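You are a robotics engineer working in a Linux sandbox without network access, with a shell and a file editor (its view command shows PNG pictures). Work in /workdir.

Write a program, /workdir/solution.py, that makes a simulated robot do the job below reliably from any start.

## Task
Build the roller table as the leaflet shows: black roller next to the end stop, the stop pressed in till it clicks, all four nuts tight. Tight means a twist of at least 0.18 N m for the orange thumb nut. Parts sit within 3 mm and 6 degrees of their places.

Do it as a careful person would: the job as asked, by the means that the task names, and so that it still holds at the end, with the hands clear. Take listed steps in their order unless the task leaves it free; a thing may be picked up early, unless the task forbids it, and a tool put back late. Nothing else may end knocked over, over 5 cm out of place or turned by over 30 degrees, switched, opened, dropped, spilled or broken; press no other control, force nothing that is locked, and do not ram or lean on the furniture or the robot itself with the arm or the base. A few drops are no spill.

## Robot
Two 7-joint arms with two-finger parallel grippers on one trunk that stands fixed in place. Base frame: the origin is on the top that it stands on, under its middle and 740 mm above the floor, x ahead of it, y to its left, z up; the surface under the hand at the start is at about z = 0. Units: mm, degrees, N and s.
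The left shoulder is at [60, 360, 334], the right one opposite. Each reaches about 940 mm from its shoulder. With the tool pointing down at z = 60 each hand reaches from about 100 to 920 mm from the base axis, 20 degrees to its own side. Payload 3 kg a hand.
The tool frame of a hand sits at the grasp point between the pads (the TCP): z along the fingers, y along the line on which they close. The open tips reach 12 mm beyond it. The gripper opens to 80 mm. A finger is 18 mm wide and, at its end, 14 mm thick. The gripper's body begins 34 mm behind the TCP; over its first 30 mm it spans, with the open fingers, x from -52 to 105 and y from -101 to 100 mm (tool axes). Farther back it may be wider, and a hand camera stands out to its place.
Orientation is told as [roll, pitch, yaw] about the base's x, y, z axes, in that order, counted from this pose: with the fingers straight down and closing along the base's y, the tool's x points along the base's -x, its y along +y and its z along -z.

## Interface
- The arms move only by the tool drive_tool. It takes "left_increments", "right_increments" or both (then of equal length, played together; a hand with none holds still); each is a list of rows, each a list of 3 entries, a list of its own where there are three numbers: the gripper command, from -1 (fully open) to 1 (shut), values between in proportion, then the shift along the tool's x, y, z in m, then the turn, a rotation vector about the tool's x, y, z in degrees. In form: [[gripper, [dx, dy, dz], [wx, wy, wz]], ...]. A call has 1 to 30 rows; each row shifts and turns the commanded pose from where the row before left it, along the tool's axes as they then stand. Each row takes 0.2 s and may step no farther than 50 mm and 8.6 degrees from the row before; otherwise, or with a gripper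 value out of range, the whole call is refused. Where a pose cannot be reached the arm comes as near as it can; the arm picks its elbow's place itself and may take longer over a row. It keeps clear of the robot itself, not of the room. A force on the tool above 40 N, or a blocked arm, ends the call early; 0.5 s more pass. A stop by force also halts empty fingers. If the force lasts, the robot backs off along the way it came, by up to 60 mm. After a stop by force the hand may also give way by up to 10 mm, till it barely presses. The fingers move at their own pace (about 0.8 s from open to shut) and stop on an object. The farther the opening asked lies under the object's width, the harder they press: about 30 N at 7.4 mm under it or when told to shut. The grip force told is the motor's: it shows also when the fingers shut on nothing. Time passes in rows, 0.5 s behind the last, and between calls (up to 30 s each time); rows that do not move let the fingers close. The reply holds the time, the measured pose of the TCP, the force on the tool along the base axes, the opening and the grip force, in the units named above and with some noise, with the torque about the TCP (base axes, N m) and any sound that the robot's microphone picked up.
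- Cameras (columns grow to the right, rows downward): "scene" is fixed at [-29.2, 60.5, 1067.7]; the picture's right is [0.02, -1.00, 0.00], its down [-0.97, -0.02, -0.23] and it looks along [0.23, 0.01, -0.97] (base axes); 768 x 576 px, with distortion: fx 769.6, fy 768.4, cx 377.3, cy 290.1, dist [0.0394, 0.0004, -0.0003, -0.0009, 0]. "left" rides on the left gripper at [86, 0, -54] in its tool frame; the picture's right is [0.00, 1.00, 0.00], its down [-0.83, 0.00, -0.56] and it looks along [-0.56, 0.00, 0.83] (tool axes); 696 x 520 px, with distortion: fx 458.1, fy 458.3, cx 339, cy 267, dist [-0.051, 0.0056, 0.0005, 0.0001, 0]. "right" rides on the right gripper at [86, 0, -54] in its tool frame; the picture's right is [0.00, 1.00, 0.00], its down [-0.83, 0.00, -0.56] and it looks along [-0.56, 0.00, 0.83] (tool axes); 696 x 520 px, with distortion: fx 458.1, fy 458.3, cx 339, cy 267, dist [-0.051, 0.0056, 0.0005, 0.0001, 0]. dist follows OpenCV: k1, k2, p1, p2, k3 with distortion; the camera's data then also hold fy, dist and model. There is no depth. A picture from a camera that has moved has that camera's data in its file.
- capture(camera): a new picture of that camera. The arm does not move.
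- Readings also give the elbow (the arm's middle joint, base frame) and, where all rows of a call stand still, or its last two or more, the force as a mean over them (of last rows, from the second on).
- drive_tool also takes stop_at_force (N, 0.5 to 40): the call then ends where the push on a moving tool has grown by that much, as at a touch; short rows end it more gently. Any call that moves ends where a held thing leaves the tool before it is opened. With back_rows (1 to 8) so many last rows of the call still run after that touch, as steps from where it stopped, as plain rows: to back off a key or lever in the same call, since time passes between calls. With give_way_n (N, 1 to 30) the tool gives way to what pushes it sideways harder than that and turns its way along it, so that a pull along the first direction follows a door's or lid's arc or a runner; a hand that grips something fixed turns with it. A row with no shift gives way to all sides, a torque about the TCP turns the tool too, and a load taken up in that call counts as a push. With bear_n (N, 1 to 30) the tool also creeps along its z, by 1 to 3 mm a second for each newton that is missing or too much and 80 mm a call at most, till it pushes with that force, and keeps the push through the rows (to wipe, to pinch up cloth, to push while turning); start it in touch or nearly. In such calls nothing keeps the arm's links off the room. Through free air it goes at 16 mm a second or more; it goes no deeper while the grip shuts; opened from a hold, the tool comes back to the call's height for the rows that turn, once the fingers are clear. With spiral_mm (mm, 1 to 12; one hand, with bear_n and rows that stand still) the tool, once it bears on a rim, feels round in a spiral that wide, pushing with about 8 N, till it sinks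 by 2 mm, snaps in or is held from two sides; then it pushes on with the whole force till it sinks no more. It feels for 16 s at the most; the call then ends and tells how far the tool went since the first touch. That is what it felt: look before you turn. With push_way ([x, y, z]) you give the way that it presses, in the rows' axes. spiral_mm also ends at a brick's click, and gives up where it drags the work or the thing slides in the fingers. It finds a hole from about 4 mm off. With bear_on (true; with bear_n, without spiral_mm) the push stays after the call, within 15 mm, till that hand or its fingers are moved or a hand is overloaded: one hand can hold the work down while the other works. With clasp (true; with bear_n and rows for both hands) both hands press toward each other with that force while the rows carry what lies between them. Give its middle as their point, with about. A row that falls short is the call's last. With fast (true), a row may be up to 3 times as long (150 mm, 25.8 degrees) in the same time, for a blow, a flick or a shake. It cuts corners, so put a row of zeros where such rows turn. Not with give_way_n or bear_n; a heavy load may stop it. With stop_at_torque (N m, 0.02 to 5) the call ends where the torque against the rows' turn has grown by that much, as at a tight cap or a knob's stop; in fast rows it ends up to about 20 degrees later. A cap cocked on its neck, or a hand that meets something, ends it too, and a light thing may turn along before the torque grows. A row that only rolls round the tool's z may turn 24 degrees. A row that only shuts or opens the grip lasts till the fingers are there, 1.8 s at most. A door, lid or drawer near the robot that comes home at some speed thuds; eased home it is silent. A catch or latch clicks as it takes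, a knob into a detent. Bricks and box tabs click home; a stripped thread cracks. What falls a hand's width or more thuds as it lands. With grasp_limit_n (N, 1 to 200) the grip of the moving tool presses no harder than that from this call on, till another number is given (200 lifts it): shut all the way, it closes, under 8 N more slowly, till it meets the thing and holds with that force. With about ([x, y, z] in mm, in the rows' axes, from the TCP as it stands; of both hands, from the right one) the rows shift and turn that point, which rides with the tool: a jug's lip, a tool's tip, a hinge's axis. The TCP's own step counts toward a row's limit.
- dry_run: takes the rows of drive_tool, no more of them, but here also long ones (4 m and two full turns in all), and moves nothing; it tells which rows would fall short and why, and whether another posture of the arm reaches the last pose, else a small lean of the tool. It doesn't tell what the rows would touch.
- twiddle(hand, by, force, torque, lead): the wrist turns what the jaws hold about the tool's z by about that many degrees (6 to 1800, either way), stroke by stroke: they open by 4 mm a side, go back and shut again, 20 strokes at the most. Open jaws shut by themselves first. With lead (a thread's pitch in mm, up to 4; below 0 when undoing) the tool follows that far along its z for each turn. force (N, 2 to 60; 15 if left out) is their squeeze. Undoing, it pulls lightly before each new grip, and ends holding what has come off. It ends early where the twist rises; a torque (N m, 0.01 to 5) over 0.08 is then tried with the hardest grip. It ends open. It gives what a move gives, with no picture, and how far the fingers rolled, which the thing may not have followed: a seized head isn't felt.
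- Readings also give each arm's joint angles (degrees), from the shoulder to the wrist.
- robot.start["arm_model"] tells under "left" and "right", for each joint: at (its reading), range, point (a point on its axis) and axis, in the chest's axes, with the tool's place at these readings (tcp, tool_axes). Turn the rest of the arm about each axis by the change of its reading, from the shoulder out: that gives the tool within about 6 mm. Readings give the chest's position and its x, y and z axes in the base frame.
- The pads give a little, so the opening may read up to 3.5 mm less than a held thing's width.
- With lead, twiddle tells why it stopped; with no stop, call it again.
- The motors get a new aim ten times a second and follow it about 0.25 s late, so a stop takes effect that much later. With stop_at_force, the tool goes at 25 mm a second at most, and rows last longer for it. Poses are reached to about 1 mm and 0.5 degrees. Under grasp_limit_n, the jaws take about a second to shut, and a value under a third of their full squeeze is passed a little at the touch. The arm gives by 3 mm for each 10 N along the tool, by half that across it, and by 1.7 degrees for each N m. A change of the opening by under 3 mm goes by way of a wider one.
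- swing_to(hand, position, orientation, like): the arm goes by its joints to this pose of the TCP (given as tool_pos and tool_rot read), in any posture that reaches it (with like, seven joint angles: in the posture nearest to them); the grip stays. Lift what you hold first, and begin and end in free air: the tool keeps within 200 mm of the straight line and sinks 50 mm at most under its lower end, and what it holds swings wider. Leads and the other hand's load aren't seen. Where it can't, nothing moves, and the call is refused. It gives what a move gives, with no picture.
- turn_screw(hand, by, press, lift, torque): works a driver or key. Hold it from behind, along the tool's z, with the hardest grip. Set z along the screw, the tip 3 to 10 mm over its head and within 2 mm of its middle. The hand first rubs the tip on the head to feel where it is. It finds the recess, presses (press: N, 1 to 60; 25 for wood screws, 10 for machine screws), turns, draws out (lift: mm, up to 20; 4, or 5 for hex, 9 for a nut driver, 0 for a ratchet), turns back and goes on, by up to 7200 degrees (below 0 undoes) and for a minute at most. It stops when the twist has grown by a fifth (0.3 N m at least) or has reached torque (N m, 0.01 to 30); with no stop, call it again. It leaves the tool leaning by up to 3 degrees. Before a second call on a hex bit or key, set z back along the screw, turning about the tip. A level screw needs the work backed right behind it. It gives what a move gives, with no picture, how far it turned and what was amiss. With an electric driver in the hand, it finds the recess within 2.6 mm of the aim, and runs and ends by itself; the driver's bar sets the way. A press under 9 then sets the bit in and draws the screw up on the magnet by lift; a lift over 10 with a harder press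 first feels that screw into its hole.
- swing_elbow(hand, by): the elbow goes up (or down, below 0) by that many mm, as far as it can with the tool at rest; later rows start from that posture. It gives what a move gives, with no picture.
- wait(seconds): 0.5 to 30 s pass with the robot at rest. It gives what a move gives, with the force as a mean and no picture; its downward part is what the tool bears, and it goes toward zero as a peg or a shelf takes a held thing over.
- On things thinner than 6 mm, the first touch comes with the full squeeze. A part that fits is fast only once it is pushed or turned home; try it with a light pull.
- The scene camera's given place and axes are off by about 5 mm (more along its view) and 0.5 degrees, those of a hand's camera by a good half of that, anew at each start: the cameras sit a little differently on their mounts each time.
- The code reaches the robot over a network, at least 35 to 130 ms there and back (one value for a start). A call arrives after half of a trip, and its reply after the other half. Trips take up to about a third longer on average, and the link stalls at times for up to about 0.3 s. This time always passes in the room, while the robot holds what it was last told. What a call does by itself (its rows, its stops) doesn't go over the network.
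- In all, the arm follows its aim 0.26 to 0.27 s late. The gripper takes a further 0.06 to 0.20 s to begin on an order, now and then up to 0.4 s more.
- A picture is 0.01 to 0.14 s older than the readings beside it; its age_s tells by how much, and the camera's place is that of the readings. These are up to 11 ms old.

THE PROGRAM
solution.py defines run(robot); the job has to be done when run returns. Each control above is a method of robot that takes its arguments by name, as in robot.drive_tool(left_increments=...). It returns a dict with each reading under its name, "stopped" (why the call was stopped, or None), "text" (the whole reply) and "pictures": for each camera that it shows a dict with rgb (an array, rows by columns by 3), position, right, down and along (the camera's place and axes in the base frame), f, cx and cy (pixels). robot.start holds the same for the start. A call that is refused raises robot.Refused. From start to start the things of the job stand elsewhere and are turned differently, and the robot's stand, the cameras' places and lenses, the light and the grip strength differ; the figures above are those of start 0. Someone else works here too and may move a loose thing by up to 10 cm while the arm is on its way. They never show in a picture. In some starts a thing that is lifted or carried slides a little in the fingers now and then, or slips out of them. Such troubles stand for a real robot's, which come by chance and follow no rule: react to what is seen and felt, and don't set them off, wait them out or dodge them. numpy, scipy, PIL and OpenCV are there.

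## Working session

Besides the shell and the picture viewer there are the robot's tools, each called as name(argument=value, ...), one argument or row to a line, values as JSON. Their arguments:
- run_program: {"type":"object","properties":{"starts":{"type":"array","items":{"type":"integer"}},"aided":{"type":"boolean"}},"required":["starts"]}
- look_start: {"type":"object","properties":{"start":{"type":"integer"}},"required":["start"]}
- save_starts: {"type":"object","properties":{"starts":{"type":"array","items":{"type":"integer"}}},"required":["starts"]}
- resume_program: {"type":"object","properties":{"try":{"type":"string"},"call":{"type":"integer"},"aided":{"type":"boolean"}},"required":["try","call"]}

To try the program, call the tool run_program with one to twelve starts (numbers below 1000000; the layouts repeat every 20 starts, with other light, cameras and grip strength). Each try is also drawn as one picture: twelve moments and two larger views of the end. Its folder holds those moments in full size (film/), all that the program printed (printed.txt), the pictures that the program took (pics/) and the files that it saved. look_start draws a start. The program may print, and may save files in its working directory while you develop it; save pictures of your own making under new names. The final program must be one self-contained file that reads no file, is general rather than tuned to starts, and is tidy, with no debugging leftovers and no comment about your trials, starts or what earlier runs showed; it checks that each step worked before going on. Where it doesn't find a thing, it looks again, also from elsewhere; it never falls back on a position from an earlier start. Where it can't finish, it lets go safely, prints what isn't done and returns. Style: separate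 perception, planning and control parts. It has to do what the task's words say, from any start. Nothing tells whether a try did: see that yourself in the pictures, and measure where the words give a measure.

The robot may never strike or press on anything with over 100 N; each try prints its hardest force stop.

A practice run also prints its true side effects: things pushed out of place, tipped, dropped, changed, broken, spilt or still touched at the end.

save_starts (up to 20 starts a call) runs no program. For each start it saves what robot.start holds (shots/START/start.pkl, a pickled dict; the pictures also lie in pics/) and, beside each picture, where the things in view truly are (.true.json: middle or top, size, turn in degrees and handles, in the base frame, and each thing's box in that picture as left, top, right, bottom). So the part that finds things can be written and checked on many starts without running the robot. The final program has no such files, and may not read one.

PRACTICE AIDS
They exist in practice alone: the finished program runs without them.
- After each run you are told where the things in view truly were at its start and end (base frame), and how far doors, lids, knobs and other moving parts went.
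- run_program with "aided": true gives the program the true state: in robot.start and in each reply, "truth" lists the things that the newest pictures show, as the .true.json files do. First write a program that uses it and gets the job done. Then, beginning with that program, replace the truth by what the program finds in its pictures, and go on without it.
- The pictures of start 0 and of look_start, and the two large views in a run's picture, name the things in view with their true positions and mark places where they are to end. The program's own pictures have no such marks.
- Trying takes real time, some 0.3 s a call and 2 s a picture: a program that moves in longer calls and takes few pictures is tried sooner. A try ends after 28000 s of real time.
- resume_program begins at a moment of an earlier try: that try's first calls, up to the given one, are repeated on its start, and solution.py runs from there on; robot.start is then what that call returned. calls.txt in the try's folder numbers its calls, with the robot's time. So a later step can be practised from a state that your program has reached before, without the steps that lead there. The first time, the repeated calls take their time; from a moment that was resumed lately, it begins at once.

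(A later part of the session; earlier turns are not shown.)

```bash
cd /workdir && cat src/p5_control.py dev_tail.py
```

```text
# ======================================================================================
# Control
# ======================================================================================

class Mishap(Exception):
    """A step went wrong in a way that a fresh look may mend."""


class Link:
    """The robot, its latest readings and what it has heard."""

    def __init__(self, robot):
        self.robot, self.readings, self.sounds = robot, robot.start, set()

    def call(self, name, **arguments):
        try:
            self.readings = getattr(self.robot, name)(**arguments)
        except self.robot.Refused as refusal:
            raise Mishap(f"the robot refused a move: {refusal}") from refusal
        for line in re.findall("heard:.*", self.readings["text"]):
            self.sounds.update(re.findall(r"\w+", line))
        return self.readings

    def heard(self, sound):
        """Tells whether a sound has come since it was last asked for."""
        came = sound in self.sounds
        self.sounds.discard(sound)
        return came


class Arm:
    """One arm with its gripper and camera."""

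    def __init__(self, link, side):
        self.link, self.side = link, side
        self.linkage, self.camera = Linkage(link.readings, side), Camera()
        self.opening = 80.0     # asked of the fingers
        self.load = None        # the held part, in the tool's axes
        self.aim = self.tool    # the commanded pose, which the joints reach only in small jumps

    def reading(self, name):
        return np.array(self.link.readings[f"{self.side}_{name}"], float)

    @property
    def tool(self):
        rotation = Rotation.from_euler("xyz", self.reading("tool_rot"), degrees=True).as_matrix()
        return pose(self.reading("tool_pos"), rotation @ DOWN)

    @property
    def gap(self):
        return float(self.reading("finger_gap"))

    @property
    def carried(self):
        """The held part in the base's axes."""
        return Thing(self.load.shape, self.tool @ self.load.place)

    @property
    def twist(self):
        """The torque with which the tool turns what it holds about its z."""
        return -self.reading("ft_torque") @ self.tool[:3, 2]

    def outline(self, opening=0.0):
        """Points on the hand and its load, in the tool's axes."""
        load = [self.load.points] if self.load else []
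        return np.vstack([PALM, finger_points(max(self.gap, opening)), *load])

    def grips(self, shape):
        """Tells whether the fingers are as far apart as a good grip on the shape has them."""
        return shape.width - 3.5 < self.gap < shape.width + 1.2

    def look(self):
        picture = self.link.robot.capture(camera=self.side)["pictures"][self.side]
        return View(picture, self.camera, self.tool, self.gap)

    def row(self, change=(0, 0, 0, 0, 0, 0)):
        return [1 - self.opening / 40, [float(v) / 1000 for v in change[:3]], [float(v) for v in change[3:]]]

    def rows_through(self, poses, step=45.0, angle=8.4):
        stops = [self.aim]
        for goal in poses:
            stops += between(stops[-1], goal, step, angle)
        return [self.row(change_between(a, b)) for a, b in zip(stops, stops[1:])]

    def rolls(self, angle, step):
        count = int(np.ceil(abs(angle) / step))
        return [self.row((0, 0, 0, 0, 0, angle / count)) for _ in range(count)]

    def drive(self, rows, **options):
        """Plays rows; tells whether they ran to their end."""
        for first in range(0, len(rows), 30):
            batch = rows[first:first + 30]
            stopped = self.link.call("drive_tool", **{f"{self.side}_increments": batch}, **options)["stopped"]
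            for _, shift, rotation in batch:
                self.aim = nudged(self.aim, np.r_[1000 * np.array(shift), rotation])
            error = change_between(self.aim, self.tool)
            on_course = not stopped and "bear_n" not in options and norm(error) <= 2
            self.aim = nudged(self.aim, 0.35 * error) if on_course else self.tool
            if stopped:
                return False
        return True

    def follow(self, poses, step=45.0, **options):
        """Goes through poses in free air."""
        arrived = self.drive(self.rows_through(poses, step) + [self.row()], **options)
        if arrived and norm(change_between(self.tool, poses[-1])) > 2.5:
            arrived = self.drive(self.rows_through(poses[-1:], step) + [self.row()], **options)
        if self.load and self.gap < 4:
            lost, self.load = self.load, None
            raise Mishap(f"the {lost.shape.name} slipped out of the fingers")
        if norm(change_between(self.tool, poses[-1])) > (6 if arrived else 2.5):
            raise Mishap(f"the {self.side} hand was stopped on its way")

    def can_follow(self, poses):
        """Asks the robot whether the arm gets through these poses clear of itself."""
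        stops = [self.aim, *poses]
        rows = [self.row(change_between(a, b)) for a, b in zip(stops, stops[1:])]
        try:
            verdict = self.link.robot.dry_run(**{f"{self.side}_increments": rows})
        except self.link.robot.Refused:
            return False
        return f"{self.side} hand would fall short" not in verdict["text"]

    def lower(self, start, depth, step, force):
        """Goes straight down from a pose close by till it is pushed back; tells whether that happened."""
        return not self.drive(self.rows_through([start, raised(start, -depth)], step), stop_at_force=force)

    def bear(self, force, rows=None, **options):
        """Pushes straight down with a force, standing still or through some rows."""
        self.drive(rows or [self.row()] * 5, bear_n=force, push_way=(-self.tool[2, :3]).tolist(), **options)

    def set_fingers(self, opening):
        self.opening = opening
        self.drive([self.row()])

    def let_go(self, opening):
        self.load = None
        self.set_fingers(opening)

    def take_posture(self, joints):
        """Turns the joints to other angles for the same pose of the tool, unless the robot refuses."""
        with contextlib.suppress(Mishap):
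            self.link.call("swing_to", hand=self.side, position=self.reading("tool_pos").tolist(),
                           orientation=self.reading("tool_rot").tolist(), like=joints.tolist())
        self.aim = self.tool


# ---- development log (not part of the final program)
import pickle as _pk, time as _tm
np.set_printoptions(precision=2, suppress=True, linewidth=200)
_N = [0]; _META = []; _B = []; _print = print
def print(*a):
    with open("log.txt", "a") as f: _print(*a, file=f)
    import sys
    if sys._getframe(1).f_code.co_name in ("build", "run", "finish", "report"): _print(*a)
def _r(a, n=1): return np.round(np.asarray(a, float), n).tolist()
class _Spy:
    def __init__(s, robot): s._r = robot; s.start = robot.start; s.Refused = robot.Refused
    def __getattr__(s, name):
        f = getattr(s._r, name)
        def g(**kw):
            _N[0] += 1
            try: l = f(**kw)
            except s.Refused as e: print(f'#{_N[0]} {name} REFUSED', e); raise
            if name == 'capture': s.truth = l.get('truth'); return l
            if name == 'dry_run': print(f'#{_N[0]} dry', l['text'][:200]); return l
            h = kw.get('hand') or ('left' if 'left_increments' in kw else 'right' if 'right_increments' in kw else s.h); s.h = h
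            extra = [x for x in l['text'].split('\n') if not x.startswith(('left_', 'right_', 'chest', 'clock', 'head pan', 'left joints', 'right joints', 'stops so far', 'stopped in')) and 'joints allow' not in x]
            opt = {k: v for k, v in kw.items() if not k.endswith('increments') and k not in ('hand', 'position', 'orientation', 'like', 'push_way', 'seconds')}
            print(f"#{_N[0]} {l['clock']} {name[:5]} {h[0]}{len(kw.get(h + '_increments', []))}", opt or '', l[h + '_tool_pos'], l[h + '_tool_rot'], 'F', l[h + '_ft_force'], 'T', l[h + '_ft_torque'][2],
                  'gap', l[h + '_finger_gap'], 'q', _r(np.array(l[h + '_joint angles'])[[2, 3, 6]], 0), (l['stopped'] or '').replace('stopped in ', '').replace(' hand', '').replace('the force on the tool changed by as much as was asked', 'touch').split(';')[0][:90], extra or '')
            return l
        return g
_look = Arm.look
def _look2(self):
    v = _look(self); sc = _B[0].scene
    _META.append(dict(n=_N[0], side=self.side, tool=v.tool, gap=self.gap, mount=self.camera.mount, grey=self.camera.grey, truth=getattr(self.link.robot, 'truth', None),
                      load=self.load and (self.load.shape.name, self.load.place), things=[(t.shape.name, t.place) for t in sc.things()], built=len(sc.built)))
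    _pk.dump(_META, open('meta.pkl', 'wb')); print(f'#{_N[0]} look'); return v
Arm.look = _look2
_fit = fit
def fit(shape, guess, views, spread, others=()):
    import sys
    r = _fit(shape, guess, views, spread, others); who = sys._getframe(1).f_code.co_name
    if who in ('track_frame', 'refit', 'check_seat'): print('   fit', who, shape.name, _r(change_between(guess, r.place), 2), round(r.support, 2), r.count)
    return r
_fih = find_in_hand
def find_in_hand(view, load):
    p = _fih(view, load); r = _fit(load.shape, view.tool @ p, [view], (.1, .1, .1, 0, .1, 0))
    print('   fit find_in_hand', load.shape.name, _r(change_between(load.place, p), 2), round(r.score, 2), r.count); return p
_fs = find_stray
def find_stray(shape, seed, *a):
    p = _fs(shape, seed, *a); print('   stray', shape.name, _r(seed[:3, 3], 0), '->', p and (_r(p.middle), _r(p.place[2, :3], 2), round(yaw_of(p.place))), len(a[0])); return p
def _wrap(cls, name, after=None):
    f = getattr(cls, name)
    def g(self, *a, **k):
        if after is None: print('==', name, *[x.shape.name for x in a if isinstance(x, Seat)])
        r = f(self, *a, **k)
        if after: after(self, r, *a)
        return r
    setattr(cls, name, g)
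for _n in ('build_in', 'recover', 'relay', 'tighten', 'insert', 'put_down', 'press_in', 'inspect', 'topple'): _wrap(Builder, _n)
def _scene(b, *a): print('   scene', *[t.shape.name[:3] + ':%d,%d,%d/%d' % (*np.rint(t.middle), round(yaw_of(t.place))) for t in b.scene.things()[3:] if t not in b.scene.built], [_r(change_between(CAMERA_MOUNT, a.camera.mount), 2) for a in b.arms.values()])
_wrap(Builder, 'survey', _scene); _wrap(Builder, 'search', _scene)
_wrap(Builder, 'first_workable', lambda b, t, ts, *a: print('   plan', t and (ts.index(t), t.side, round(float(t.cost), 1), _r(t.part.middle, 0), _r(t.grip[:3, 3]), _r(Rotation.from_matrix(t.grip[:3, :3] @ DOWN).as_euler('xyz', degrees=True), 0), _r(t.seat[:3, 3], 0), round(np.degrees(np.arccos(min(1, t.seat[2, 2])))), (t.hold.shape.width, t.hold.tips), _r(Rotation.from_matrix(t.grasp[:3, :3] @ DOWN).as_euler('xyz', degrees=True), 0)), len(ts)))
_wrap(Builder, 'height_over', lambda b, r, *a: print('   height', round(r, 2)))
_wrap(Builder, 'straddle', lambda b, r, *a: print('   straddle', r[0].side, r[2]))
_init = Builder.__init__
def _init2(self, robot): _init(self, _Spy(robot)); _B.append(self)
Builder.__init__ = _init2
```

```bash
cd /workdir && cat src/p6_job.py
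```

```text
# ======================================================================================
# The job
# ======================================================================================

HIGH = 340                                  # the hands are over everything at this height
INSIDE = 500                                # nearer than this they can swing about within the workplace's bounds
PARKS = {"left": (380, 540), "right": (380, -540)}
LOOKOUTS = {"left": [(350, 450), (350, 130), (350, 290), (450, 540), (280, 200), (470, 200)],
            "right": [(350, -170), (350, 130), (350, -20), (400, -420), (280, -100), (470, -100)]}
TIGHT, AMPLE = 0.23, 0.3                    # N m: safely more than the task asks, and where to stop
FREE_TURN, FULL_TURN = 1850, 3600           # a nut is still loose after the first, surely home after the second
TRIES = 8


def lookout(x, y):
    return pose((x, y, HIGH), turn(Y, CAMERA_TILT) @ DOWN)


class Builder:
    """Carries out the leaflet's steps."""

    def __init__(self, robot):
        self.link = Link(robot)
        self.arms = {side: Arm(self.link, side) for side in PARKS}
        self.scene = Scene([arm.linkage.shoulder for arm in self.arms.values()])
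        self.planner = Planner(self.scene, {side: arm.linkage for side, arm in self.arms.items()})
        self.transfer = None    # the one under way

    # ---- moving about

    def travel(self, arm, goal, opening=None):
        self.ease_posture(arm)
        route = self.planner.route(arm.side, arm.tool, goal, arm.outline(opening or 0))
        if route is None and arm.tool[2, 3] < HIGH - 60:
            arm.drive(arm.rows_through([raised(arm.aim, 60)], 10))
            route = self.planner.route(arm.side, arm.tool, goal, arm.outline(opening or 0))
        if route is None:
            raise Mishap(f"the {arm.side} hand has no clear way")
        if opening:
            arm.opening = opening
        arm.follow(route)
        if self.ease_posture(arm):
            arm.follow([goal])

    def ease_posture(self, arm):
        """Brings the elbow back up if the arm has wound itself out of the planned posture; tells whether it did."""
        joints, wanted = arm.reading("joint angles"), arm.linkage.solve(arm.tool)
        eased = (abs(joints[2]) > 32 and arm.linkage.slack(wanted) > 2
                 and min(self.planner.room(tool, arm.outline()) for tool in arm.linkage.arc(joints, wanted)) > 15)
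        if eased:
            arm.take_posture(wanted)
        return eased

    def park(self, arm):
        if norm(arm.tool[:2, 3] - PARKS[arm.side]) > 20:
            self.travel(arm, lookout(*PARKS[arm.side]))

    def take_turn(self, side):
        """Parks the other arm and returns this one."""
        for arm in self.arms.values():
            if arm.side != side:
                self.park(arm)
        return self.arms[side]

    # ---- looking

    def look_down(self, side, x, y):
        arm = self.take_turn(side)
        self.travel(arm, lookout(x, y), 80)
        return arm.look()

    def survey(self):
        """Finds the frame, the leaflet and the parts, and calibrates both cameras."""
        for arm in self.arms.values():
            above = raised(arm.tool, HIGH - arm.tool[2, 3])
            arm.follow([above, pose(min(0, INSIDE - above[0, 3]) * X) @ above])
        views = [view for side in self.arms for view in self.get_bearings(side)]
        self.scene.leaflet = find_leaflet(views, [self.scene.frame], self.scene.leaflet)
        for view in sorted(views, key=lambda view: -norm(view.tool[:2, 3] - self.scene.frame.middle[:2])):
            self.scene.add_parts(view)
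        for side, places in LOOKOUTS.items():
            for place in places[2:]:
                if self.scene.missing():
                    self.scene.add_parts(self.look_down(side, *place))

    def get_bearings(self, side):
        """Looks from above till the frame shows, then calibrates this arm's camera on it."""
        arm, scene = self.arms[side], self.scene
        views = [self.look_down(side, *LOOKOUTS[side][0])]
        for x, y in LOOKOUTS[side][1:]:
            views.append(self.look_down(side, x, y))
            frame = find_frame(views[-1])
            if frame is None:
                continue
            scene.frame = Thing(FRAME, frame)
            scene.leaflet = scene.leaflet or find_leaflet(views, [scene.frame])
            if scene.leaflet is None:
                continue
            close_views = [views[-1]]
            for tool in self.planner.frame_views(side):
                self.travel(arm, tool)
                close_views.append(arm.look())
            frame = calibrate(arm.camera, close_views, frame)
            if frame is not None:
                scene.frame.place = frame
                return views
        raise Mishap(f"the {side} camera did not find the frame and the leaflet")

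    def search(self, near):
        """Takes stock from above, first over a given point, and looks closely wherever a missing part may lie."""
        scene = self.scene
        for side in sorted(LOOKOUTS, key=lambda side: norm(self.arms[side].tool[:2, 3] - near[:2])):
            for place in sorted(LOOKOUTS[side], key=lambda place: norm(place - near[:2] - (80, 0))):
                view = self.look_down(side, *place)
                scene.take_stock(view)
                for shape in scene.missing():
                    for seed in suspects(view, shape, scene.things()):
                        if shape in scene.missing():
                            self.inspect(Thing(shape, seed), view)
                if not scene.missing():
                    return

    def inspect(self, guess, view):
        """Looks from several sides at a part that a view seems to show, and notes how it lies."""
        sights = {side: self.planner.part_views(side, guess.middle) for side in self.planner.sides(guess)}
        side = max(sights, key=lambda side: len(sights[side]) - norm(self.arms[side].tool[:3, 3] - guess.middle) / 500)
        arm, views = self.take_turn(side), [view]
        self.scene.loose.append(guess)
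        for tool in sights[side]:
            with contextlib.suppress(Mishap):
                self.travel(arm, tool, 80)
                views.append(arm.look())
        self.scene.loose.remove(guess)
        part = find_stray(guess.shape, guess.place, views, self.scene.things()) if len(views) > 1 else None
        self.scene.loose += [part] if part else []

    # ---- planning a step

    def first_workable(self, transfers, base):
        """The first of these transfers that has clear ways and that the robot agrees to."""
        for transfer in transfers[:12]:
            part, side, hold, grasp = transfer.part, transfer.side, transfer.hold, transfer.grasp
            arm, home = self.take_turn(side), base @ transfer.seat @ transfer.grip
            self.ease_posture(arm)
            load = np.vstack([PALM, finger_points(hold.shape.width), Thing(hold.shape, inv(transfer.grip)).points])
            there = self.planner.route(side, arm.tool, backed(grasp, STANDOFF), arm.outline(hold.opening))
            back = self.planner.route(side, lifted(grasp, part), hovering(home, part.shape), load, part)
            threading = part.shape is NUT and base is not TABLE
            last = screwed(home, (base @ transfer.seat)[:3, 3], np.linspace(0, 0.7 * FIRST_TURN, 1 + 3 * threading))
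            if there and back and arm.can_follow([*thinned(there), grasp, *thinned(back), *last]):
                return transfer
        return None

    def choose(self, seat):
        """A transfer of a loose part, a fallen one first, to its seat; sets parts down anew till one can go."""
        for _ in range(5):
            frame = self.scene.frame.place
            goal = apply(frame, seat.place[:3, 3])
            parts = sorted(self.scene.parts(seat.shape), key=lambda part: norm(part.middle - goal))
            for astray in (True, False):
                group = [part for part in parts if part.astray == astray]
                for part in group:
                    transfer = self.first_workable(self.planner.to_seat(part, seat.place), frame)
                    if transfer:
                        return transfer
                if any(self.relay(part, seat.place) for part in group):
                    break
            else:
                break
        raise Mishap(f"no {seat.shape.name} can be reached")

    # ---- handling a part

    def relay(self, part, seat):
        """Sets a part down where it can be taken up better; tells whether there was such a place."""
        ways = (self.first_workable(transfers, TABLE) for transfers in self.planner.relays(part, seat))
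        transfer = next(filter(None, ways), None)
        if transfer is None:
            return False
        arm = self.fetch(transfer)
        laid = self.put_down(arm, transfer.seat)
        if laid.shape is RAIL and abs(laid.place[2, 2]) < 0.5:
            self.topple(arm, laid)
        self.back_off(arm)
        if part.sided:
            self.scene.loose.append(replace(part, place=laid.place @ transfer.hold.shape.lean @ inv(transfer.stance)))
        elif part.astray:
            self.inspect(laid, arm.look())
        else:
            self.scene.loose.append(laid)
        return True

    def fetch(self, transfer):
        """Takes up the part; returns the arm that holds it."""
        arm, part, hold = self.arms[transfer.side], transfer.part, transfer.hold
        self.travel(arm, backed(transfer.grasp, STANDOFF), hold.opening)
        if not self.scene.refit(part, arm.look(), 6):
            raise Mishap(f"the {part.shape.name} is no longer where it was")
        self.scene.loose.remove(part)
        grasp = transfer.grasp
        arm.follow([backed(grasp, 25), *between(backed(grasp, 12), grasp, 3)], step=5, stop_at_force=6)
        arm.set_fingers(0)
        if arm.grips(hold.shape):
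            slid = change_between(inv(transfer.grip), inv(arm.tool) @ part.place @ transfer.stance)
            arm.load, self.transfer = Thing(hold.shape, nudged(inv(transfer.grip), slid * ALONG_PADS)), transfer
            arm.follow([lifted(arm.aim, part)], step=6)
        if not arm.grips(hold.shape):
            arm.let_go(hold.opening)
            raise Mishap(f"the fingers have no good hold on the {part.shape.name}")
        return arm

    def put_down(self, arm, place):
        """Lays the held part down gently and lets it go; returns it as it then lies."""
        self.travel(arm, raised(place, 24) @ inv(arm.load.place))
        seen = find_in_hand(arm.look(), arm.load)
        if self.planner.room(place @ inv(seen), PALM) > 2:
            arm.load.place = seen
        start = raised(place, 6) @ inv(arm.load.place)
        arm.follow([start])
        arm.lower(start, 6 + BOARD_TOP + 3, 1.5, 3)
        shape, place = arm.load.shape, pose((*arm.carried.middle[:2], place[2, 3]), place[:3, :3])
        arm.let_go(self.transfer.hold.opening)
        return Thing(shape.kind, place @ inv(shape.lean))

    def topple(self, arm, rail):
        """Tips a rail that stands on its side between the open fingers over toward the robot, with a rising push."""
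        way = -np.sign(arm.aim[0, 1]) * arm.aim[:3, 1]
        arm.follow([pose(across * way + up * Z) @ arm.aim for across, up in ((5.5, 3), (22, 12), (27, 12))], step=2)
        rail.place = at(*(rail.middle + 15 * way - 3 * Z), yaw_of(rail.place))

    def back_off(self, arm):
        """Draws the open fingers out: up along their pads, then backward."""
        across = arm.aim[:3, 1]
        above = pose(14 * unit(Z - across[2] * across)) @ arm.aim
        arm.follow([above, backed(above, 28)], step=7)

    def line_up(self, arm, place):
        """Brings the held part just over its place in the frame, by pictures that show both."""
        entry = INSERTIONS[arm.load.shape].entry
        beside = pose(-25 * np.sign(place[1, 3]) * Y) @ place if arm.load.shape is RAIL else place

        def over(spot, height):
            return raised(self.scene.frame.place @ spot, entry + height) @ inv(arm.load.place)

        for _ in range(4):
            self.travel(arm, over(beside, 9))
            if not arm.grips(arm.load.shape):
                raise Mishap(f"the {arm.load.shape.name} is askew in the fingers")
            view = arm.look()
            arm.load.place = find_in_hand(view, arm.load)
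            if not self.scene.track_frame(view, arm.carried):
                raise Mishap("the frame is no longer where it was")
            if norm((over(beside, 9) - arm.tool)[:2, 3]) < 4:
                arm.follow([over(place, 7), over(place, 5)], step=13)
                arm.follow([over(place, 3)])
                return over(place, 3)
        raise Mishap(f"the {arm.load.shape.name} cannot be lined up")

    def height_over(self, arm, place):
        return arm.carried.middle[2] - place[2, 3]

    def insert(self, arm, place):
        """Lowers the held part into its place, feeling for the way where it lands on a rim."""
        shape, insertion = arm.load.shape, INSERTIONS[arm.load.shape]
        lowest, highest = insertion.caught
        for _ in range(3):
            arm.lower(self.line_up(arm, place), insertion.entry + 12, 1.2, insertion.push)
            height, before = self.height_over(arm, place), np.inf
            while highest <= height < before - 1.5:
                arm.bear(4, spiral_mm=3.5)
                height, before = self.height_over(arm, place), height
            if lowest < height < highest:
                return
            arm.follow([raised(arm.aim, insertion.entry + 9 - height)], step=5)
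        raise Mishap(f"the {shape.name} does not go in")

    def push_till_click(self, arm):
        """Bears down harder and harder on the end stop; tells whether it clicked."""
        for force in (6, 10, 15, 22, 30):
            arm.bear(force)
            if self.link.heard("snap"):
                return True
        return False

    def start_thread(self, arm):
        """Turns the nut onto its stud under a light push."""
        arm.bear(4, arm.rows_through(screwed(arm.aim, arm.carried.middle, np.linspace(0, FIRST_TURN, 16)[1:])))

    def build_in(self, seat):
        transfer = self.choose(seat)
        arm = self.fetch(transfer)
        self.insert(arm, transfer.seat)
        if seat.shape is NUT:
            self.start_thread(arm)
        seat.fast = self.push_till_click(arm) if seat.shape is STOP else seat.shape is not NUT
        seat.hand = arm.side, transfer.seat @ transfer.grip
        arm.let_go(INSERTIONS[seat.shape].release)
        self.back_off(arm)
        view = arm.look()
        self.scene.track_frame(view, Thing(seat.shape, self.scene.frame.place @ seat.place))
        if not self.scene.check_seat(seat, view):
            raise Mishap(f"the {seat.shape.name} does not show in its place")

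    def press_in(self, seat):
        """Pushes the end stop down with shut fingers till it clicks."""
        side, tool = seat.hand
        arm = self.take_turn(side)
        self.travel(arm, raised(self.scene.frame.place @ tool, 40), HOLDS[STOP][0].opening)
        view = arm.look()
        if not (self.scene.track_frame(view) and self.scene.check_seat(seat, view)):
            raise Mishap("the end stop is no longer in its socket")
        arm.set_fingers(1)
        start = raised(self.scene.frame.place @ tool, 28)
        arm.follow([start], step=8)
        seat.fast = arm.lower(start, 20, 1.2, 5) and self.push_till_click(arm)
        arm.follow([raised(arm.aim, 30)], step=8)
        if not seat.fast:
            self.scene.note_upside_down(seat)
            raise Mishap("the end stop does not click this way up")

    # ---- tightening a nut

    def straddle(self, seat):
        """Brings open fingers round a started nut; returns the arm and the span of its strokes."""
        nearest = min(self.arms, key=lambda side: norm(self.arms[side].tool[:3, 3] - seat.part.middle))
        axis = apply(self.scene.frame.place, seat.place[:3, 3])
        grips = self.planner.turning_grips(axis)
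        for span, side, first in sorted(grips, key=lambda grip: -min(grip[0], 240) * (1 + (grip[1] == nearest))):
            arm, over = self.take_turn(side), raised(first, 40)
            self.ease_posture(arm)
            route = self.planner.route(side, arm.tool, over, arm.outline(HOLDS[NUT][0].opening))
            if route and arm.can_follow([*thinned(route), *screwed(first, axis, np.linspace(0, span, 12))]):
                break
        else:
            raise Mishap("no hand has room to turn the nut")
        self.travel(arm, over, INSERTIONS[NUT].release)
        view = arm.look()
        if not (self.scene.track_frame(view) and self.scene.check_seat(seat, view)):
            raise Mishap("the nut is no longer on its stud")
        first[:2, 3] = seat.part.middle[:2]
        arm.follow([raised(first, 25), raised(first, THREAD)], step=5, stop_at_force=6)
        return arm, first, span

    def tighten(self, seat):
        """Runs a started nut down its stud, stroke by stroke, and pulls it tight."""
        arm, first, span = self.straddle(seat)
        turned = FIRST_TURN
        while not seat.fast:
            if turned > FULL_TURN:
                raise Mishap("the nut does not get tight")
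            arm.set_fingers(0)
            if not arm.grips(NUT):
                raise Mishap("the fingers did not close well on the nut")
            quick = np.clip(FREE_TURN - turned, 0, span)
            slow = min(span - quick, 6 * (29 - np.ceil(quick / 24)))
            ran = arm.drive(arm.rolls(quick, 24) + arm.rolls(slow, 6), stop_at_torque=0.1)
            if not ran:
                seat.fast = self.pull_tight(arm, span - (yaw_of(first) - yaw_of(arm.aim) + 10) % 360 + 10)
            ahead = (yaw_of(first) - yaw_of(arm.aim) + 10) % 360 - 10
            turned += ahead
            arm.opening = INSERTIONS[NUT].release
            if not seat.fast:
                arm.drive([arm.row()] + arm.rolls(-ahead, 24))
                arm.follow([raised(first, max(0, THREAD - turned / 360))])
        arm.set_fingers(INSERTIONS[NUT].release)
        self.back_off(arm)

    def pull_tight(self, arm, room):
        """Turns on in small steps while the twist grows; tells whether the nut is tight."""
        twists, best = [0, 0], 0
        while best < AMPLE and 3 * (len(twists) - 1) <= min(room, 60):
            arm.drive(arm.rolls(3, 1.5))
            twists.append(arm.twist)
            best = max(best, np.mean(twists[-3:]))
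        return best > TIGHT

    # ---- the whole job

    def free_hands(self):
        """Puts back what a hand still holds, and draws the fingers out of the work."""
        for arm in self.arms.values():
            if arm.load:
                self.put_down(arm, self.transfer.part.place @ self.transfer.stance)
            elif arm.tool[2, 3] < 110:
                arm.set_fingers(min(80, max(arm.gap + 4, arm.opening)))
            if arm.tool[2, 3] < 110:
                self.back_off(arm)

    def recover(self):
        """Frees the hands and looks at everything afresh."""
        self.free_hands()
        self.search(min(self.arms.values(), key=lambda arm: arm.tool[2, 3]).tool[:3, 3])

    def next_seat(self):
        if self.link.heard("pop"):
            self.scene.seats[0].fast = False
        return self.scene.next_seat()

    def build(self):
        self.survey()
        troubled = bool(self.scene.missing())
        while seat := self.next_seat():
            try:
                if troubled:
                    troubled = False
                    self.recover()
                elif seat.part and seat.shape is NUT:
                    self.tighten(seat)
                elif seat.part and seat.shape is STOP:
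                    self.press_in(seat)
                else:
                    self.build_in(seat)
            except Mishap as mishap:
                print(f"{seat.shape.name}: {mishap}")
                troubled, seat.mishaps = True, seat.mishaps + 1
                if seat.mishaps >= TRIES:
                    raise

    def finish(self):
        try:
            self.free_hands()
            for arm in self.arms.values():
                self.park(arm)
        except Mishap as mishap:
            print(f"Could not draw back: {mishap}")


def run(robot):
    builder = Builder(robot)
    try:
        builder.build()
    except Mishap as mishap:
        print(f"Giving up: {mishap}")
    builder.finish()
    undone = [seat.shape.name for seat in builder.scene.seats if not (seat.part and seat.fast)]
    print("Not done: " + ", ".join(undone) if undone else "The roller table is built.")
```

```bash
cd /workdir && cat dv.py sub.py sm2.py lg.sh nuts.py x10.py; cat v.py | head -60; ls runs | tail -30
```

```text
"""dev helpers: load the parts as one module, and make views from saved shots"""
import glob,pickle,sys
import numpy as np
np.set_printoptions(precision=2,suppress=True,linewidth=200)
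src=''.join(open(f).read() for f in sorted(glob.glob('/workdir/src/p*.py')))
open('/tmp/sol_dev.py','w').write(src); sys.path.insert(0,'/tmp')
from sol_dev import *
from sm import montage
def views(path,cams=None):
    S=pickle.load(open(path,'rb')); cams=cams or {'left':Camera(),'right':Camera()}; V=[]
    for s in S:
        v=View(s['pic'],cams[s['hand']],pose(*s['pose']),s['gap']); v.rgb=s['pic']['rgb']; v.tag=s['tag']; v.hand=s['hand']; v.truth=s.get('truth'); V.append(v)
    return V,cams
def draw(v,things,others=(),scale=1.5,crop=False):
    im=cv2.resize(np.clip(v.image,0,255).astype(np.uint8),None,fx=scale,fy=scale,interpolation=cv2.INTER_CUBIC); A=[]
    for t in things:
        P,_=t.shape.outline(apply(inv(t.place),v.place[:3,3])); P=apply(t.place,P); P=P[v.shows(P,[o for o in others if o is not t])]
        for p in (v.project(P)+0.5)*scale-0.5:
            x,y=np.round(p).astype(int); im[y:y+1+(scale<3),x:x+1+(scale<3)]=(0,255,255); A.append((x,y))
    if crop and A:
        a=np.maximum(np.min(A,0)-25,0);b=np.max(A,0)+25; im=im[a[1]:b[1],a[0]:b[0]]
    return im
import json,os
from PIL import Image
SH={s.name:s for s in (FRAME,STOP,RAIL,NUT,BLACK,SILVER,LEAFLET)}; SH['post']=FOOT
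def metas(run):
    M=pickle.load(open(f'/workdir/runs/{run}/meta.pkl','rb')); F=sorted((f for f in glob.glob(f'/workdir/runs/{run}/pics/*.png') if '/000_' not in f),key=lambda f:int(os.path.basename(f).split('_')[0]))
    for m,f in zip(M,F): m['file']=f[:-4]
    return M
def rview(run,m):
    if isinstance(m,int): m=[x for x in metas(run) if x['n']>=m][0]
    f=m['file']
    pic=json.load(open(f+'.json')); pic['rgb']=np.array(Image.open(f+'.png').convert('RGB'))
    c=Camera(); c.mount=m['mount']; c.grey=m['grey']; v=View(pic,c,m['tool'],m['gap']); v.m=m; v.rgb=pic['rgb']
    v.things=[Thing(SH[n],p) for n,p in m['things'] if n!='post']; v.frame=next((t for t in v.things if t.shape is FRAME),None)
    v.load=m['load'] and Thing(SH[m['load'][0]],m['load'][1]); v.carried=v.load and Thing(v.load.shape,v.tool@v.load.place)
    return v
def save(ims,path,cols=2):
    h=max(i.shape[0] for i in ims); w=max(i.shape[1] for i in ims); rows=-(-len(ims)//cols); o=np.zeros((rows*h,cols*w,3),np.uint8)
    for k,i in enumerate(ims): o[k//cols*h:k//cols*h+i.shape[0],k%cols*w:k%cols*w+i.shape[1]]=i
    Image.fromarray(o).save(path)
def builder(run,n):
    """a Builder with the scene as it was at a look"""
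    v=rview(run,n); s=int(run.split('start')[1])%20
    class R: start=pickle.load(open(f'/workdir/shots/{s}/start.pkl','rb'))
    b=Builder(R); sc=b.scene; T=v.things; sc.frame=T[0]; sc.leaflet=T[1]; k=v.m['built']
    for seat,t in zip(sc.seats,T[2:2+k]): seat.part=t; seat.fast=True
    sc.loose=T[2+k:]; return b,v
def sub(path,*pairs):
    s=open(path).read()
    for a,b in pairs:
        assert s.count(a)==1,(path,a,s.count(a))
        s=s.replace(a,b)
    open(path,'w').write(s)
def between(path,a,b,new):
    s=open(path).read(); i=s.index(a); j=s.index(b,i) if b else len(s)
    open(path,'w').write(s[:i]+new+s[j:])
import sys,re
for d in sys.argv[1:]:
    print('#####',d); line=''; n=0; first=False
    for l in open(f'runs/{d}/log.txt'):
        l=l.rstrip()
        m=re.match(r'#(\d+)',l)
        if m: n=m.group(1)
        if l.startswith('== build_in') or l.startswith('== tighten') or l.startswith('== recover'):
            print(line); line=f'{n} '+l[3:].replace('build_in ','').replace(' roller','')[:8]; last=None
        elif l.startswith('   plan') and 'None' not in l:
            t=eval(l[8:l.rindex(')')+1]); line+=f' {t[1][0].upper()} t{t[5][1]:.0f} x{t[4][0]:.0f} l{t[7]}'
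        elif l.startswith('== insert'): first=True
        elif l.startswith('   fit find_in_hand') and first:
            v=eval(l[l.index('['):l.index(']')+1]); line+=f' hand({v[0]:.1f},{v[1]:.1f},{v[2]:.1f},{v[4]:.0f}|{l.split()[-2]})'; first=False
        elif l.startswith('   height'):
            if l!=last: line+=f' h{float(l.split()[1]):.1f}'
            last=l
        elif l.startswith('   fit track_frame') and 'recover' not in line:
            v=eval(l[l.index('['):l.index(']')+1]); s=float(l.split()[-2]); c=int(l.split()[-1])
            if max(map(abs,v))>1 or s<.6 or c<60: line+=f' fr({v[0]:.1f},{v[1]:.1f},{v[5]:.1f}|{s},{c})'
        elif l.startswith('   straddle'): line+=l[2:]
        elif re.match('[a-zA-Z]',l): line+=f' !{n} '+l.split(': ')[-1].replace('the ','')
    print(line)
#!/bin/bash
# lg.sh run from_call to_call
awk -v a=$2 -v b=$3 '/^#[0-9]+/{n=substr($1,2)+0} n>=a && n<=b' runs/$1/log.txt | sed -e "s/, /,/g; s/{'stop_at_force': \([0-9]*\)}/f\1/; s/ drive / /; s/\.0\([],]\)/\1/g; s/changed by//; s/find_in_hand/hand/; s/track_frame frame/frame/; s/ roller//; s/ (left)//; s/ (right)//" | cut -c1-${4:-200}
import re,sys
for run in sys.argv[1:]:
    on=False
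    for l in open(f'runs/{run}/log.txt'):
        if l.startswith('== '):
            on=l.startswith('== tighten'); 
            if on: print('\n',run,'TIGHTEN',end=' ')
        m=re.match(r'#(\d+) \S+ (\w+) [lr](\d+) (.*?)\[.*?, .*?, (.*?)\] \[.*?, .*?, (.*?)\] F .* T (\S+) gap (\S+) q \[.*?\](.*)',l)
        if not(on and m): continue
        n,kind,rows,opt,z,yaw,T,gap,rest=m.groups()
        if 'torque' in opt: print(f'|z{z} g{gap}'+(f' STOP {yaw}:{T}' if 'row' in rest else ''),end=' ')
        elif float(gap)<27 and kind=='wait': print(f'{float(T)*100:.0f}',end=',')
        elif float(gap)<27 and rows!='1': print(f'({float(T)*100:.0f})',end='')
        if 'heard' in l: print(rest,end='')
print()

STEPS[:] = STEPS[-6:]
_st = Builder.start_thread
_K = [0]
def _st2(self, arm):
    _st(self, arm); _K[0] += 1
    if _K[0] % 2:
        for _ in range(7):
            arm.drive(arm.rows_through([raised(arm.aim, 0.5)]) + [arm.row()] * 2)
            if arm.reading("ft_force")[2] < -5: break
    else:
        arm.drive([arm.row()] * 3)
        arm.drive(arm.rows_through([raised(arm.aim, 6)], 0.4), stop_at_force=3)
        arm.drive([arm.row()] * 3)
Builder.start_thread = _st2
def _t(self, seat): seat.fast = True
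Builder.tighten = _t
import re,glob,numpy as np
np.set_printoptions(precision=2,suppress=True,linewidth=200)
rows=[]
for f in sorted(glob.glob('runs/02[46]*/log.txt')+glob.glob('runs/03[23]*/log.txt')):
    cur=None
    for l in open(f):
        if l.startswith('== '):
            if cur and cur.get('h'): rows.append((f.split('/')[1],cur['e'],cur['h']))
            cur={} if l.startswith('== insert') else None
        elif cur is not None and l.startswith('   fit find_in_hand'):
            if ' nut ' in l and 'e' not in cur: cur['e']=eval(l[l.index('['):l.index(']')+1]); cur['h']=[]
            elif ' nut ' in l: cur=None
        elif cur and l.startswith('   height'): cur['h'].append(float(l.split()[1]))
print(len(rows)); A=[]
for r,e,h in rows:
    x,z=e[0],e[2]; zt=z-(h[-1]-5.6); c=.56*x+.83*z; xn=max(c/.56,-0.6); zn=(c-.56*xn)/.83
    A.append((x,z,e[4],c,xn,zn,zt,h[0],len(h)))
    if abs(zt)>0.9 or abs(z-zt)>0.9 or abs(zn-zt)>0.9: print(r,np.array(A[-1]))
A=np.array(A); ok=abs(A[:,6])<1.5
print('mean/std old z err',(A[ok,1]-A[ok,6]).mean(),(A[ok,1]-A[ok,6]).std(),'new',(A[ok,5]-A[ok,6]).mean(),(A[ok,5]-A[ok,6]).std())
print('x old',A[ok,0].mean(),A[ok,0].std(),'x new',A[ok,4].mean(),A[ok,4].std(),'c',A[ok,3].mean(),A[ok,3].std(),'pitch',A[ok,2].mean(),A[ok,2].std())
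print('spiral share',(A[:,8]>1).mean(),'rim heights',np.sort(A[A[:,8]>1,7]-A[A[:,8]>1,1]))
print('true heights',np.percentile(5.6-A[ok,6],[0,5,50,95,100]))
030_start1
030_start8
031_start13
031_start9
032_start27
032_start28
032_start29
032_start30
032_start31
032_start32
032_start33
032_start34
032_start35
032_start36
032_start37
032_start38
033_start33
033_start39
033_start40
033_start41
033_start44
033_start45
033_start46
033_start47
033_start48
033_start49
033_start50
033_start51
034_start46
035_start46
```

```bash
cd /workdir && grep -n -A14 "bear_n': 4}" runs/035_start46/log.txt | cut -c1-190 | head -70
```

```text
365:#215 539.5 drive r15 {'bear_n': 4} [348.6, 73.1, 82.1] [0.0, -1.2, 75.2] F [1.4, 2.3, 2.9] T 0.01 gap 25.4 q [-7.0, 134.0, -24.0]  
366-#216 540.6 drive r3  [348.6, 73.1, 82.1] [0.0, -1.2, 75.2] F [1.8, 3.4, 2.2] T 0.03 gap 25.4 q [-7.0, 134.0, -24.0]  
367-#217 541.8 drive r3  [348.6, 73.1, 82.1] [0.0, -1.2, 75.2] F [2.4, 3.4, 1.3] T 0.03 gap 25.4 q [-7.0, 134.0, -24.0]  
368-#218 543.0 drive r3  [348.5, 73.1, 82.1] [-0.1, -1.2, 75.2] F [2.9, 4.1, -1.5] T 0.0 gap 25.4 q [-7.0, 134.0, -24.0]  
369-#219 544.2 drive r3  [348.5, 73.1, 82.1] [-0.1, -1.2, 75.2] F [1.9, 3.9, -0.5] T 0.02 gap 25.4 q [-7.0, 134.0, -24.0]  
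370-#220 545.4 drive r3  [348.5, 73.1, 82.1] [0.0, -1.2, 75.2] F [1.9, 4.0, -1.4] T 0.02 gap 25.4 q [-7.0, 134.0, -24.0]  
371-#221 546.5 drive r3  [348.5, 73.1, 82.1] [0.0, -1.2, 75.2] F [2.3, 5.5, -3.2] T 0.03 gap 25.4 q [-7.0, 134.0, -24.0]  
372-#222 547.7 drive r3  [348.3, 73.0, 82.2] [0.1, -1.1, 75.1] F [3.2, 2.1, -4.3] T 0.0 gap 25.4 q [-7.0, 134.0, -24.0]  
373-#223 549.1 drive r1  [348.4, 72.9, 82.1] [0.1, -1.2, 75.1] F [-1.0, 0.3, 0.2] T 0.0 gap 33.2 q [-6.0, 134.0, -24.0]  
374-#224 551.3 drive r8  [346.4, 71.0, 125.6] [0.1, -1.2, 75.6] F [0.3, -0.1, 0.7] T 0.02 gap 33.2 q [-7.0, 135.0, -23.0]  
375-#225 552.3 drive r2  [349.6, 73.8, 124.7] [0.1, -1.2, 75.1] F [1.0, 0.8, -0.1] T 0.02 gap 33.2 q [-7.0, 134.0, -22.0]  
376-#226 look
377-   fit track_frame frame [0.5, 0.12, -0.0, 0.0, 0.0, -0.1] 0.98 103
378-   fit check_seat nut [0.16, -0.09, -0.0, -0.0, 0.0, 0.0] 0.95 95
379-   fit check_seat nut [1.59, -0.45, -0.0, 0.0, 0.0, 0.0] 0.19 95
--
433:#263 653.1 drive r15 {'bear_n': 4} [360.4, 233.1, 82.1] [-0.2, -0.7, -44.5] F [-2.0, -5.1, 2.3] T 0.01 gap 25.2 q [-5.0, 100.0, 105.0]  
434-#264 654.3 drive r3  [360.4, 233.1, 82.1] [-0.2, -0.7, -44.5] F [-1.8, -4.4, 2.2] T 0.02 gap 25.2 q [-6.0, 100.0, 105.0]  
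435-#265 655.8 drive r15 {'stop_at_force': 3} [360.3, 233.1, 82.1] [-0.1, -0.7, -44.4] F [-0.1, 0.1, 0.6] T -0.01 gap 25.2 q [-5.0, 100.0, 105.0] row 5 (right): touch 
436-#266 657.0 drive r3  [360.3, 233.1, 82.1] [-0.1, -0.7, -44.4] F [0.1, -0.7, 0.6] T -0.03 gap 25.2 q [-5.0, 100.0, 105.0]  
437-#267 657.9 drive r1  [360.6, 233.5, 82.3] [-0.1, -0.7, -44.4] F [0.4, 0.0, 0.9] T 0.03 gap 32.9 q [-5.0, 100.0, 105.0]  
438-#268 659.9 drive r7  [360.1, 233.9, 125.1] [-0.1, -0.7, -44.4] F [0.7, -0.4, -0.3] T 0.0 gap 32.9 q [-6.0, 100.0, 106.0]  
439-#269 look
440-   fit track_frame frame [0.04, -0.2, -0.0, -0.0, 0.0, -0.19] 0.97 114
441-   fit check_seat nut [0.29, 0.15, -0.0, -0.0, 0.0, 0.0] 0.84 95
442-   fit check_seat nut [-2.04, -2.01, 0.0, 0.0, 0.0, -0.0] 0.29 95
443-== build_in nut
444-   plan None 0
445-   plan None 0
446-== relay
447-#270 dry every row is in reach
--
525:#322 800.4 drive r15 {'bear_n': 4} [260.6, 80.1, 81.9] [-0.1, -0.7, 75.2] F [2.6, 2.7, 1.8] T 0.03 gap 25.0 q [-21.0, 140.0, -22.0]  
526-#323 801.6 drive r3  [260.6, 80.1, 81.9] [-0.1, -0.6, 75.2] F [2.4, 0.3, 2.5] T 0.01 gap 25.0 q [-21.0, 140.0, -22.0]  
527-#324 802.8 drive r3  [260.5, 80.1, 81.9] [-0.1, -0.6, 75.3] F [2.6, 0.4, -0.7] T 0.03 gap 25.0 q [-21.0, 140.0, -22.0]  
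528-#325 804.0 drive r3  [260.5, 80.1, 81.9] [-0.1, -0.6, 75.3] F [3.1, 2.3, -1.6] T 0.0 gap 25.0 q [-21.0, 140.0, -22.0]  
529-#326 805.1 drive r3  [260.5, 80.1, 81.9] [-0.1, -0.6, 75.3] F [2.4, 2.3, -2.2] T -0.01 gap 25.0 q [-21.0, 140.0, -22.0]  
530-#327 806.3 drive r3  [260.5, 80.1, 81.9] [-0.2, -0.6, 75.3] F [2.1, 3.6, -5.5] T 0.02 gap 25.0 q [-21.0, 140.0, -22.0]  
531-#328 807.7 drive r1  [260.6, 80.1, 81.8] [-0.1, -0.6, 75.3] F [0.1, -0.1, 0.0] T 0.0 gap 32.9 q [-21.0, 140.0, -22.0]  
532-#329 809.9 drive r8  [260.7, 78.6, 124.9] [-0.1, -0.6, 75.3] F [0.0, -0.3, -0.4] T -0.02 gap 32.9 q [-24.0, 141.0, -17.0]  
533-#330 look
534-   fit track_frame frame [0.84, -0.27, -0.0, -0.0, 0.0, -0.09] 0.94 154
535-   fit check_seat nut [0.07, -0.02, 0.0, 0.0, 0.0, -0.0] 0.94 95
536-   fit check_seat nut [1.55, -0.2, 0.0, 0.0, 0.0, -0.0] 0.26 95
537-== build_in nut
538-   plan None 0
539-== relay
--
592:#370 905.5 drive r15 {'bear_n': 4} [273.9, 239.7, 81.4] [0.3, -0.7, 45.1] F [1.1, -0.1, 3.5] T 0.0 gap 24.7 q [-16.0, 108.0, 15.0]  
593-#371 906.7 drive r3  [274.0, 239.7, 81.4] [0.5, -0.7, 44.9] F [1.8, -0.4, 3.8] T -0.02 gap 24.6 q [-16.0, 108.0, 15.0]  
594-#372 907.7 drive r16 {'stop_at_force': 3} [274.0, 239.7, 81.4] [0.5, -0.8, 44.9] F [0.5, 0.7, 0.6] T -0.04 gap 24.6 q [-16.0, 108.0, 15.0] row 2 (right): touch 
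595-#373 908.9 drive r3  [274.0, 239.7, 81.4] [0.4, -0.6, 45.2] F [2.9, 0.8, -0.3] T 0.01 gap 24.6 q [-16.0, 108.0, 15.0]  
596-#374 910.4 drive r1  [272.7, 239.5, 81.2] [0.4, -0.6, 45.2] F [-0.4, -0.8, 0.2] T 0.02 gap 33.2 q [-16.0, 108.0, 15.0]  
597-#375 912.6 drive r8  [273.1, 239.6, 123.0] [0.4, -0.6, 45.2] F [0.2, 0.1, 0.1] T 0.01 gap 33.2 q [-17.0, 108.0, 16.0]  
598-#376 look
599-   fit track_frame frame [0.16, -0.06, -0.0, -0.0, -0.0, 0.01] 0.94 96
600-   fit check_seat nut [0.06, 0.03, -0.0, -0.0, 0.0, 0.0] 0.97 95
601-   fit check_seat nut [-2.92, 2.57, 0.0, -0.0, 0.0, -0.0] 0.44 95
602-#377 919.5 drive r30  [426.6, -496.1, 334.8] [-2.0, 30.9, 4.0] F [0.3, 0.1, 1.1] T 0.02 gap 33.2 q [-55.0, 126.0, -6.0]  
603-#378 920.9 drive r4  [379.4, -541.5, 345.7] [-0.1, 34.2, 0.0] F [0.1, 0.3, -0.3] T 0.02 gap 33.2 q [-57.0, 127.0, -6.0]  
604-#379 921.9 drive r2  [380.3, -540.7, 339.9] [-0.2, 34.2, 0.0] F [-0.3, 0.2, -0.1] T -0.02 gap 33.2 q [-57.0, 128.0, -6.0]  
605-#380 924.5 swing r0  [380.4, -540.4, 340.1] [-0.1, 34.3, 0.2] F [0.7, -0.7, 0.0] T -0.01 gap 33.2 q [-0.0, 129.0, -20.0]  
606-#381 925.5 drive r2  [379.1, -540.6, 340.1] [-0.2, 34.3, -0.3] F [-1.1, -0.8, -0.4] T 0.0 gap 33.2 q [-1.0, 129.0, -19.0]  
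```

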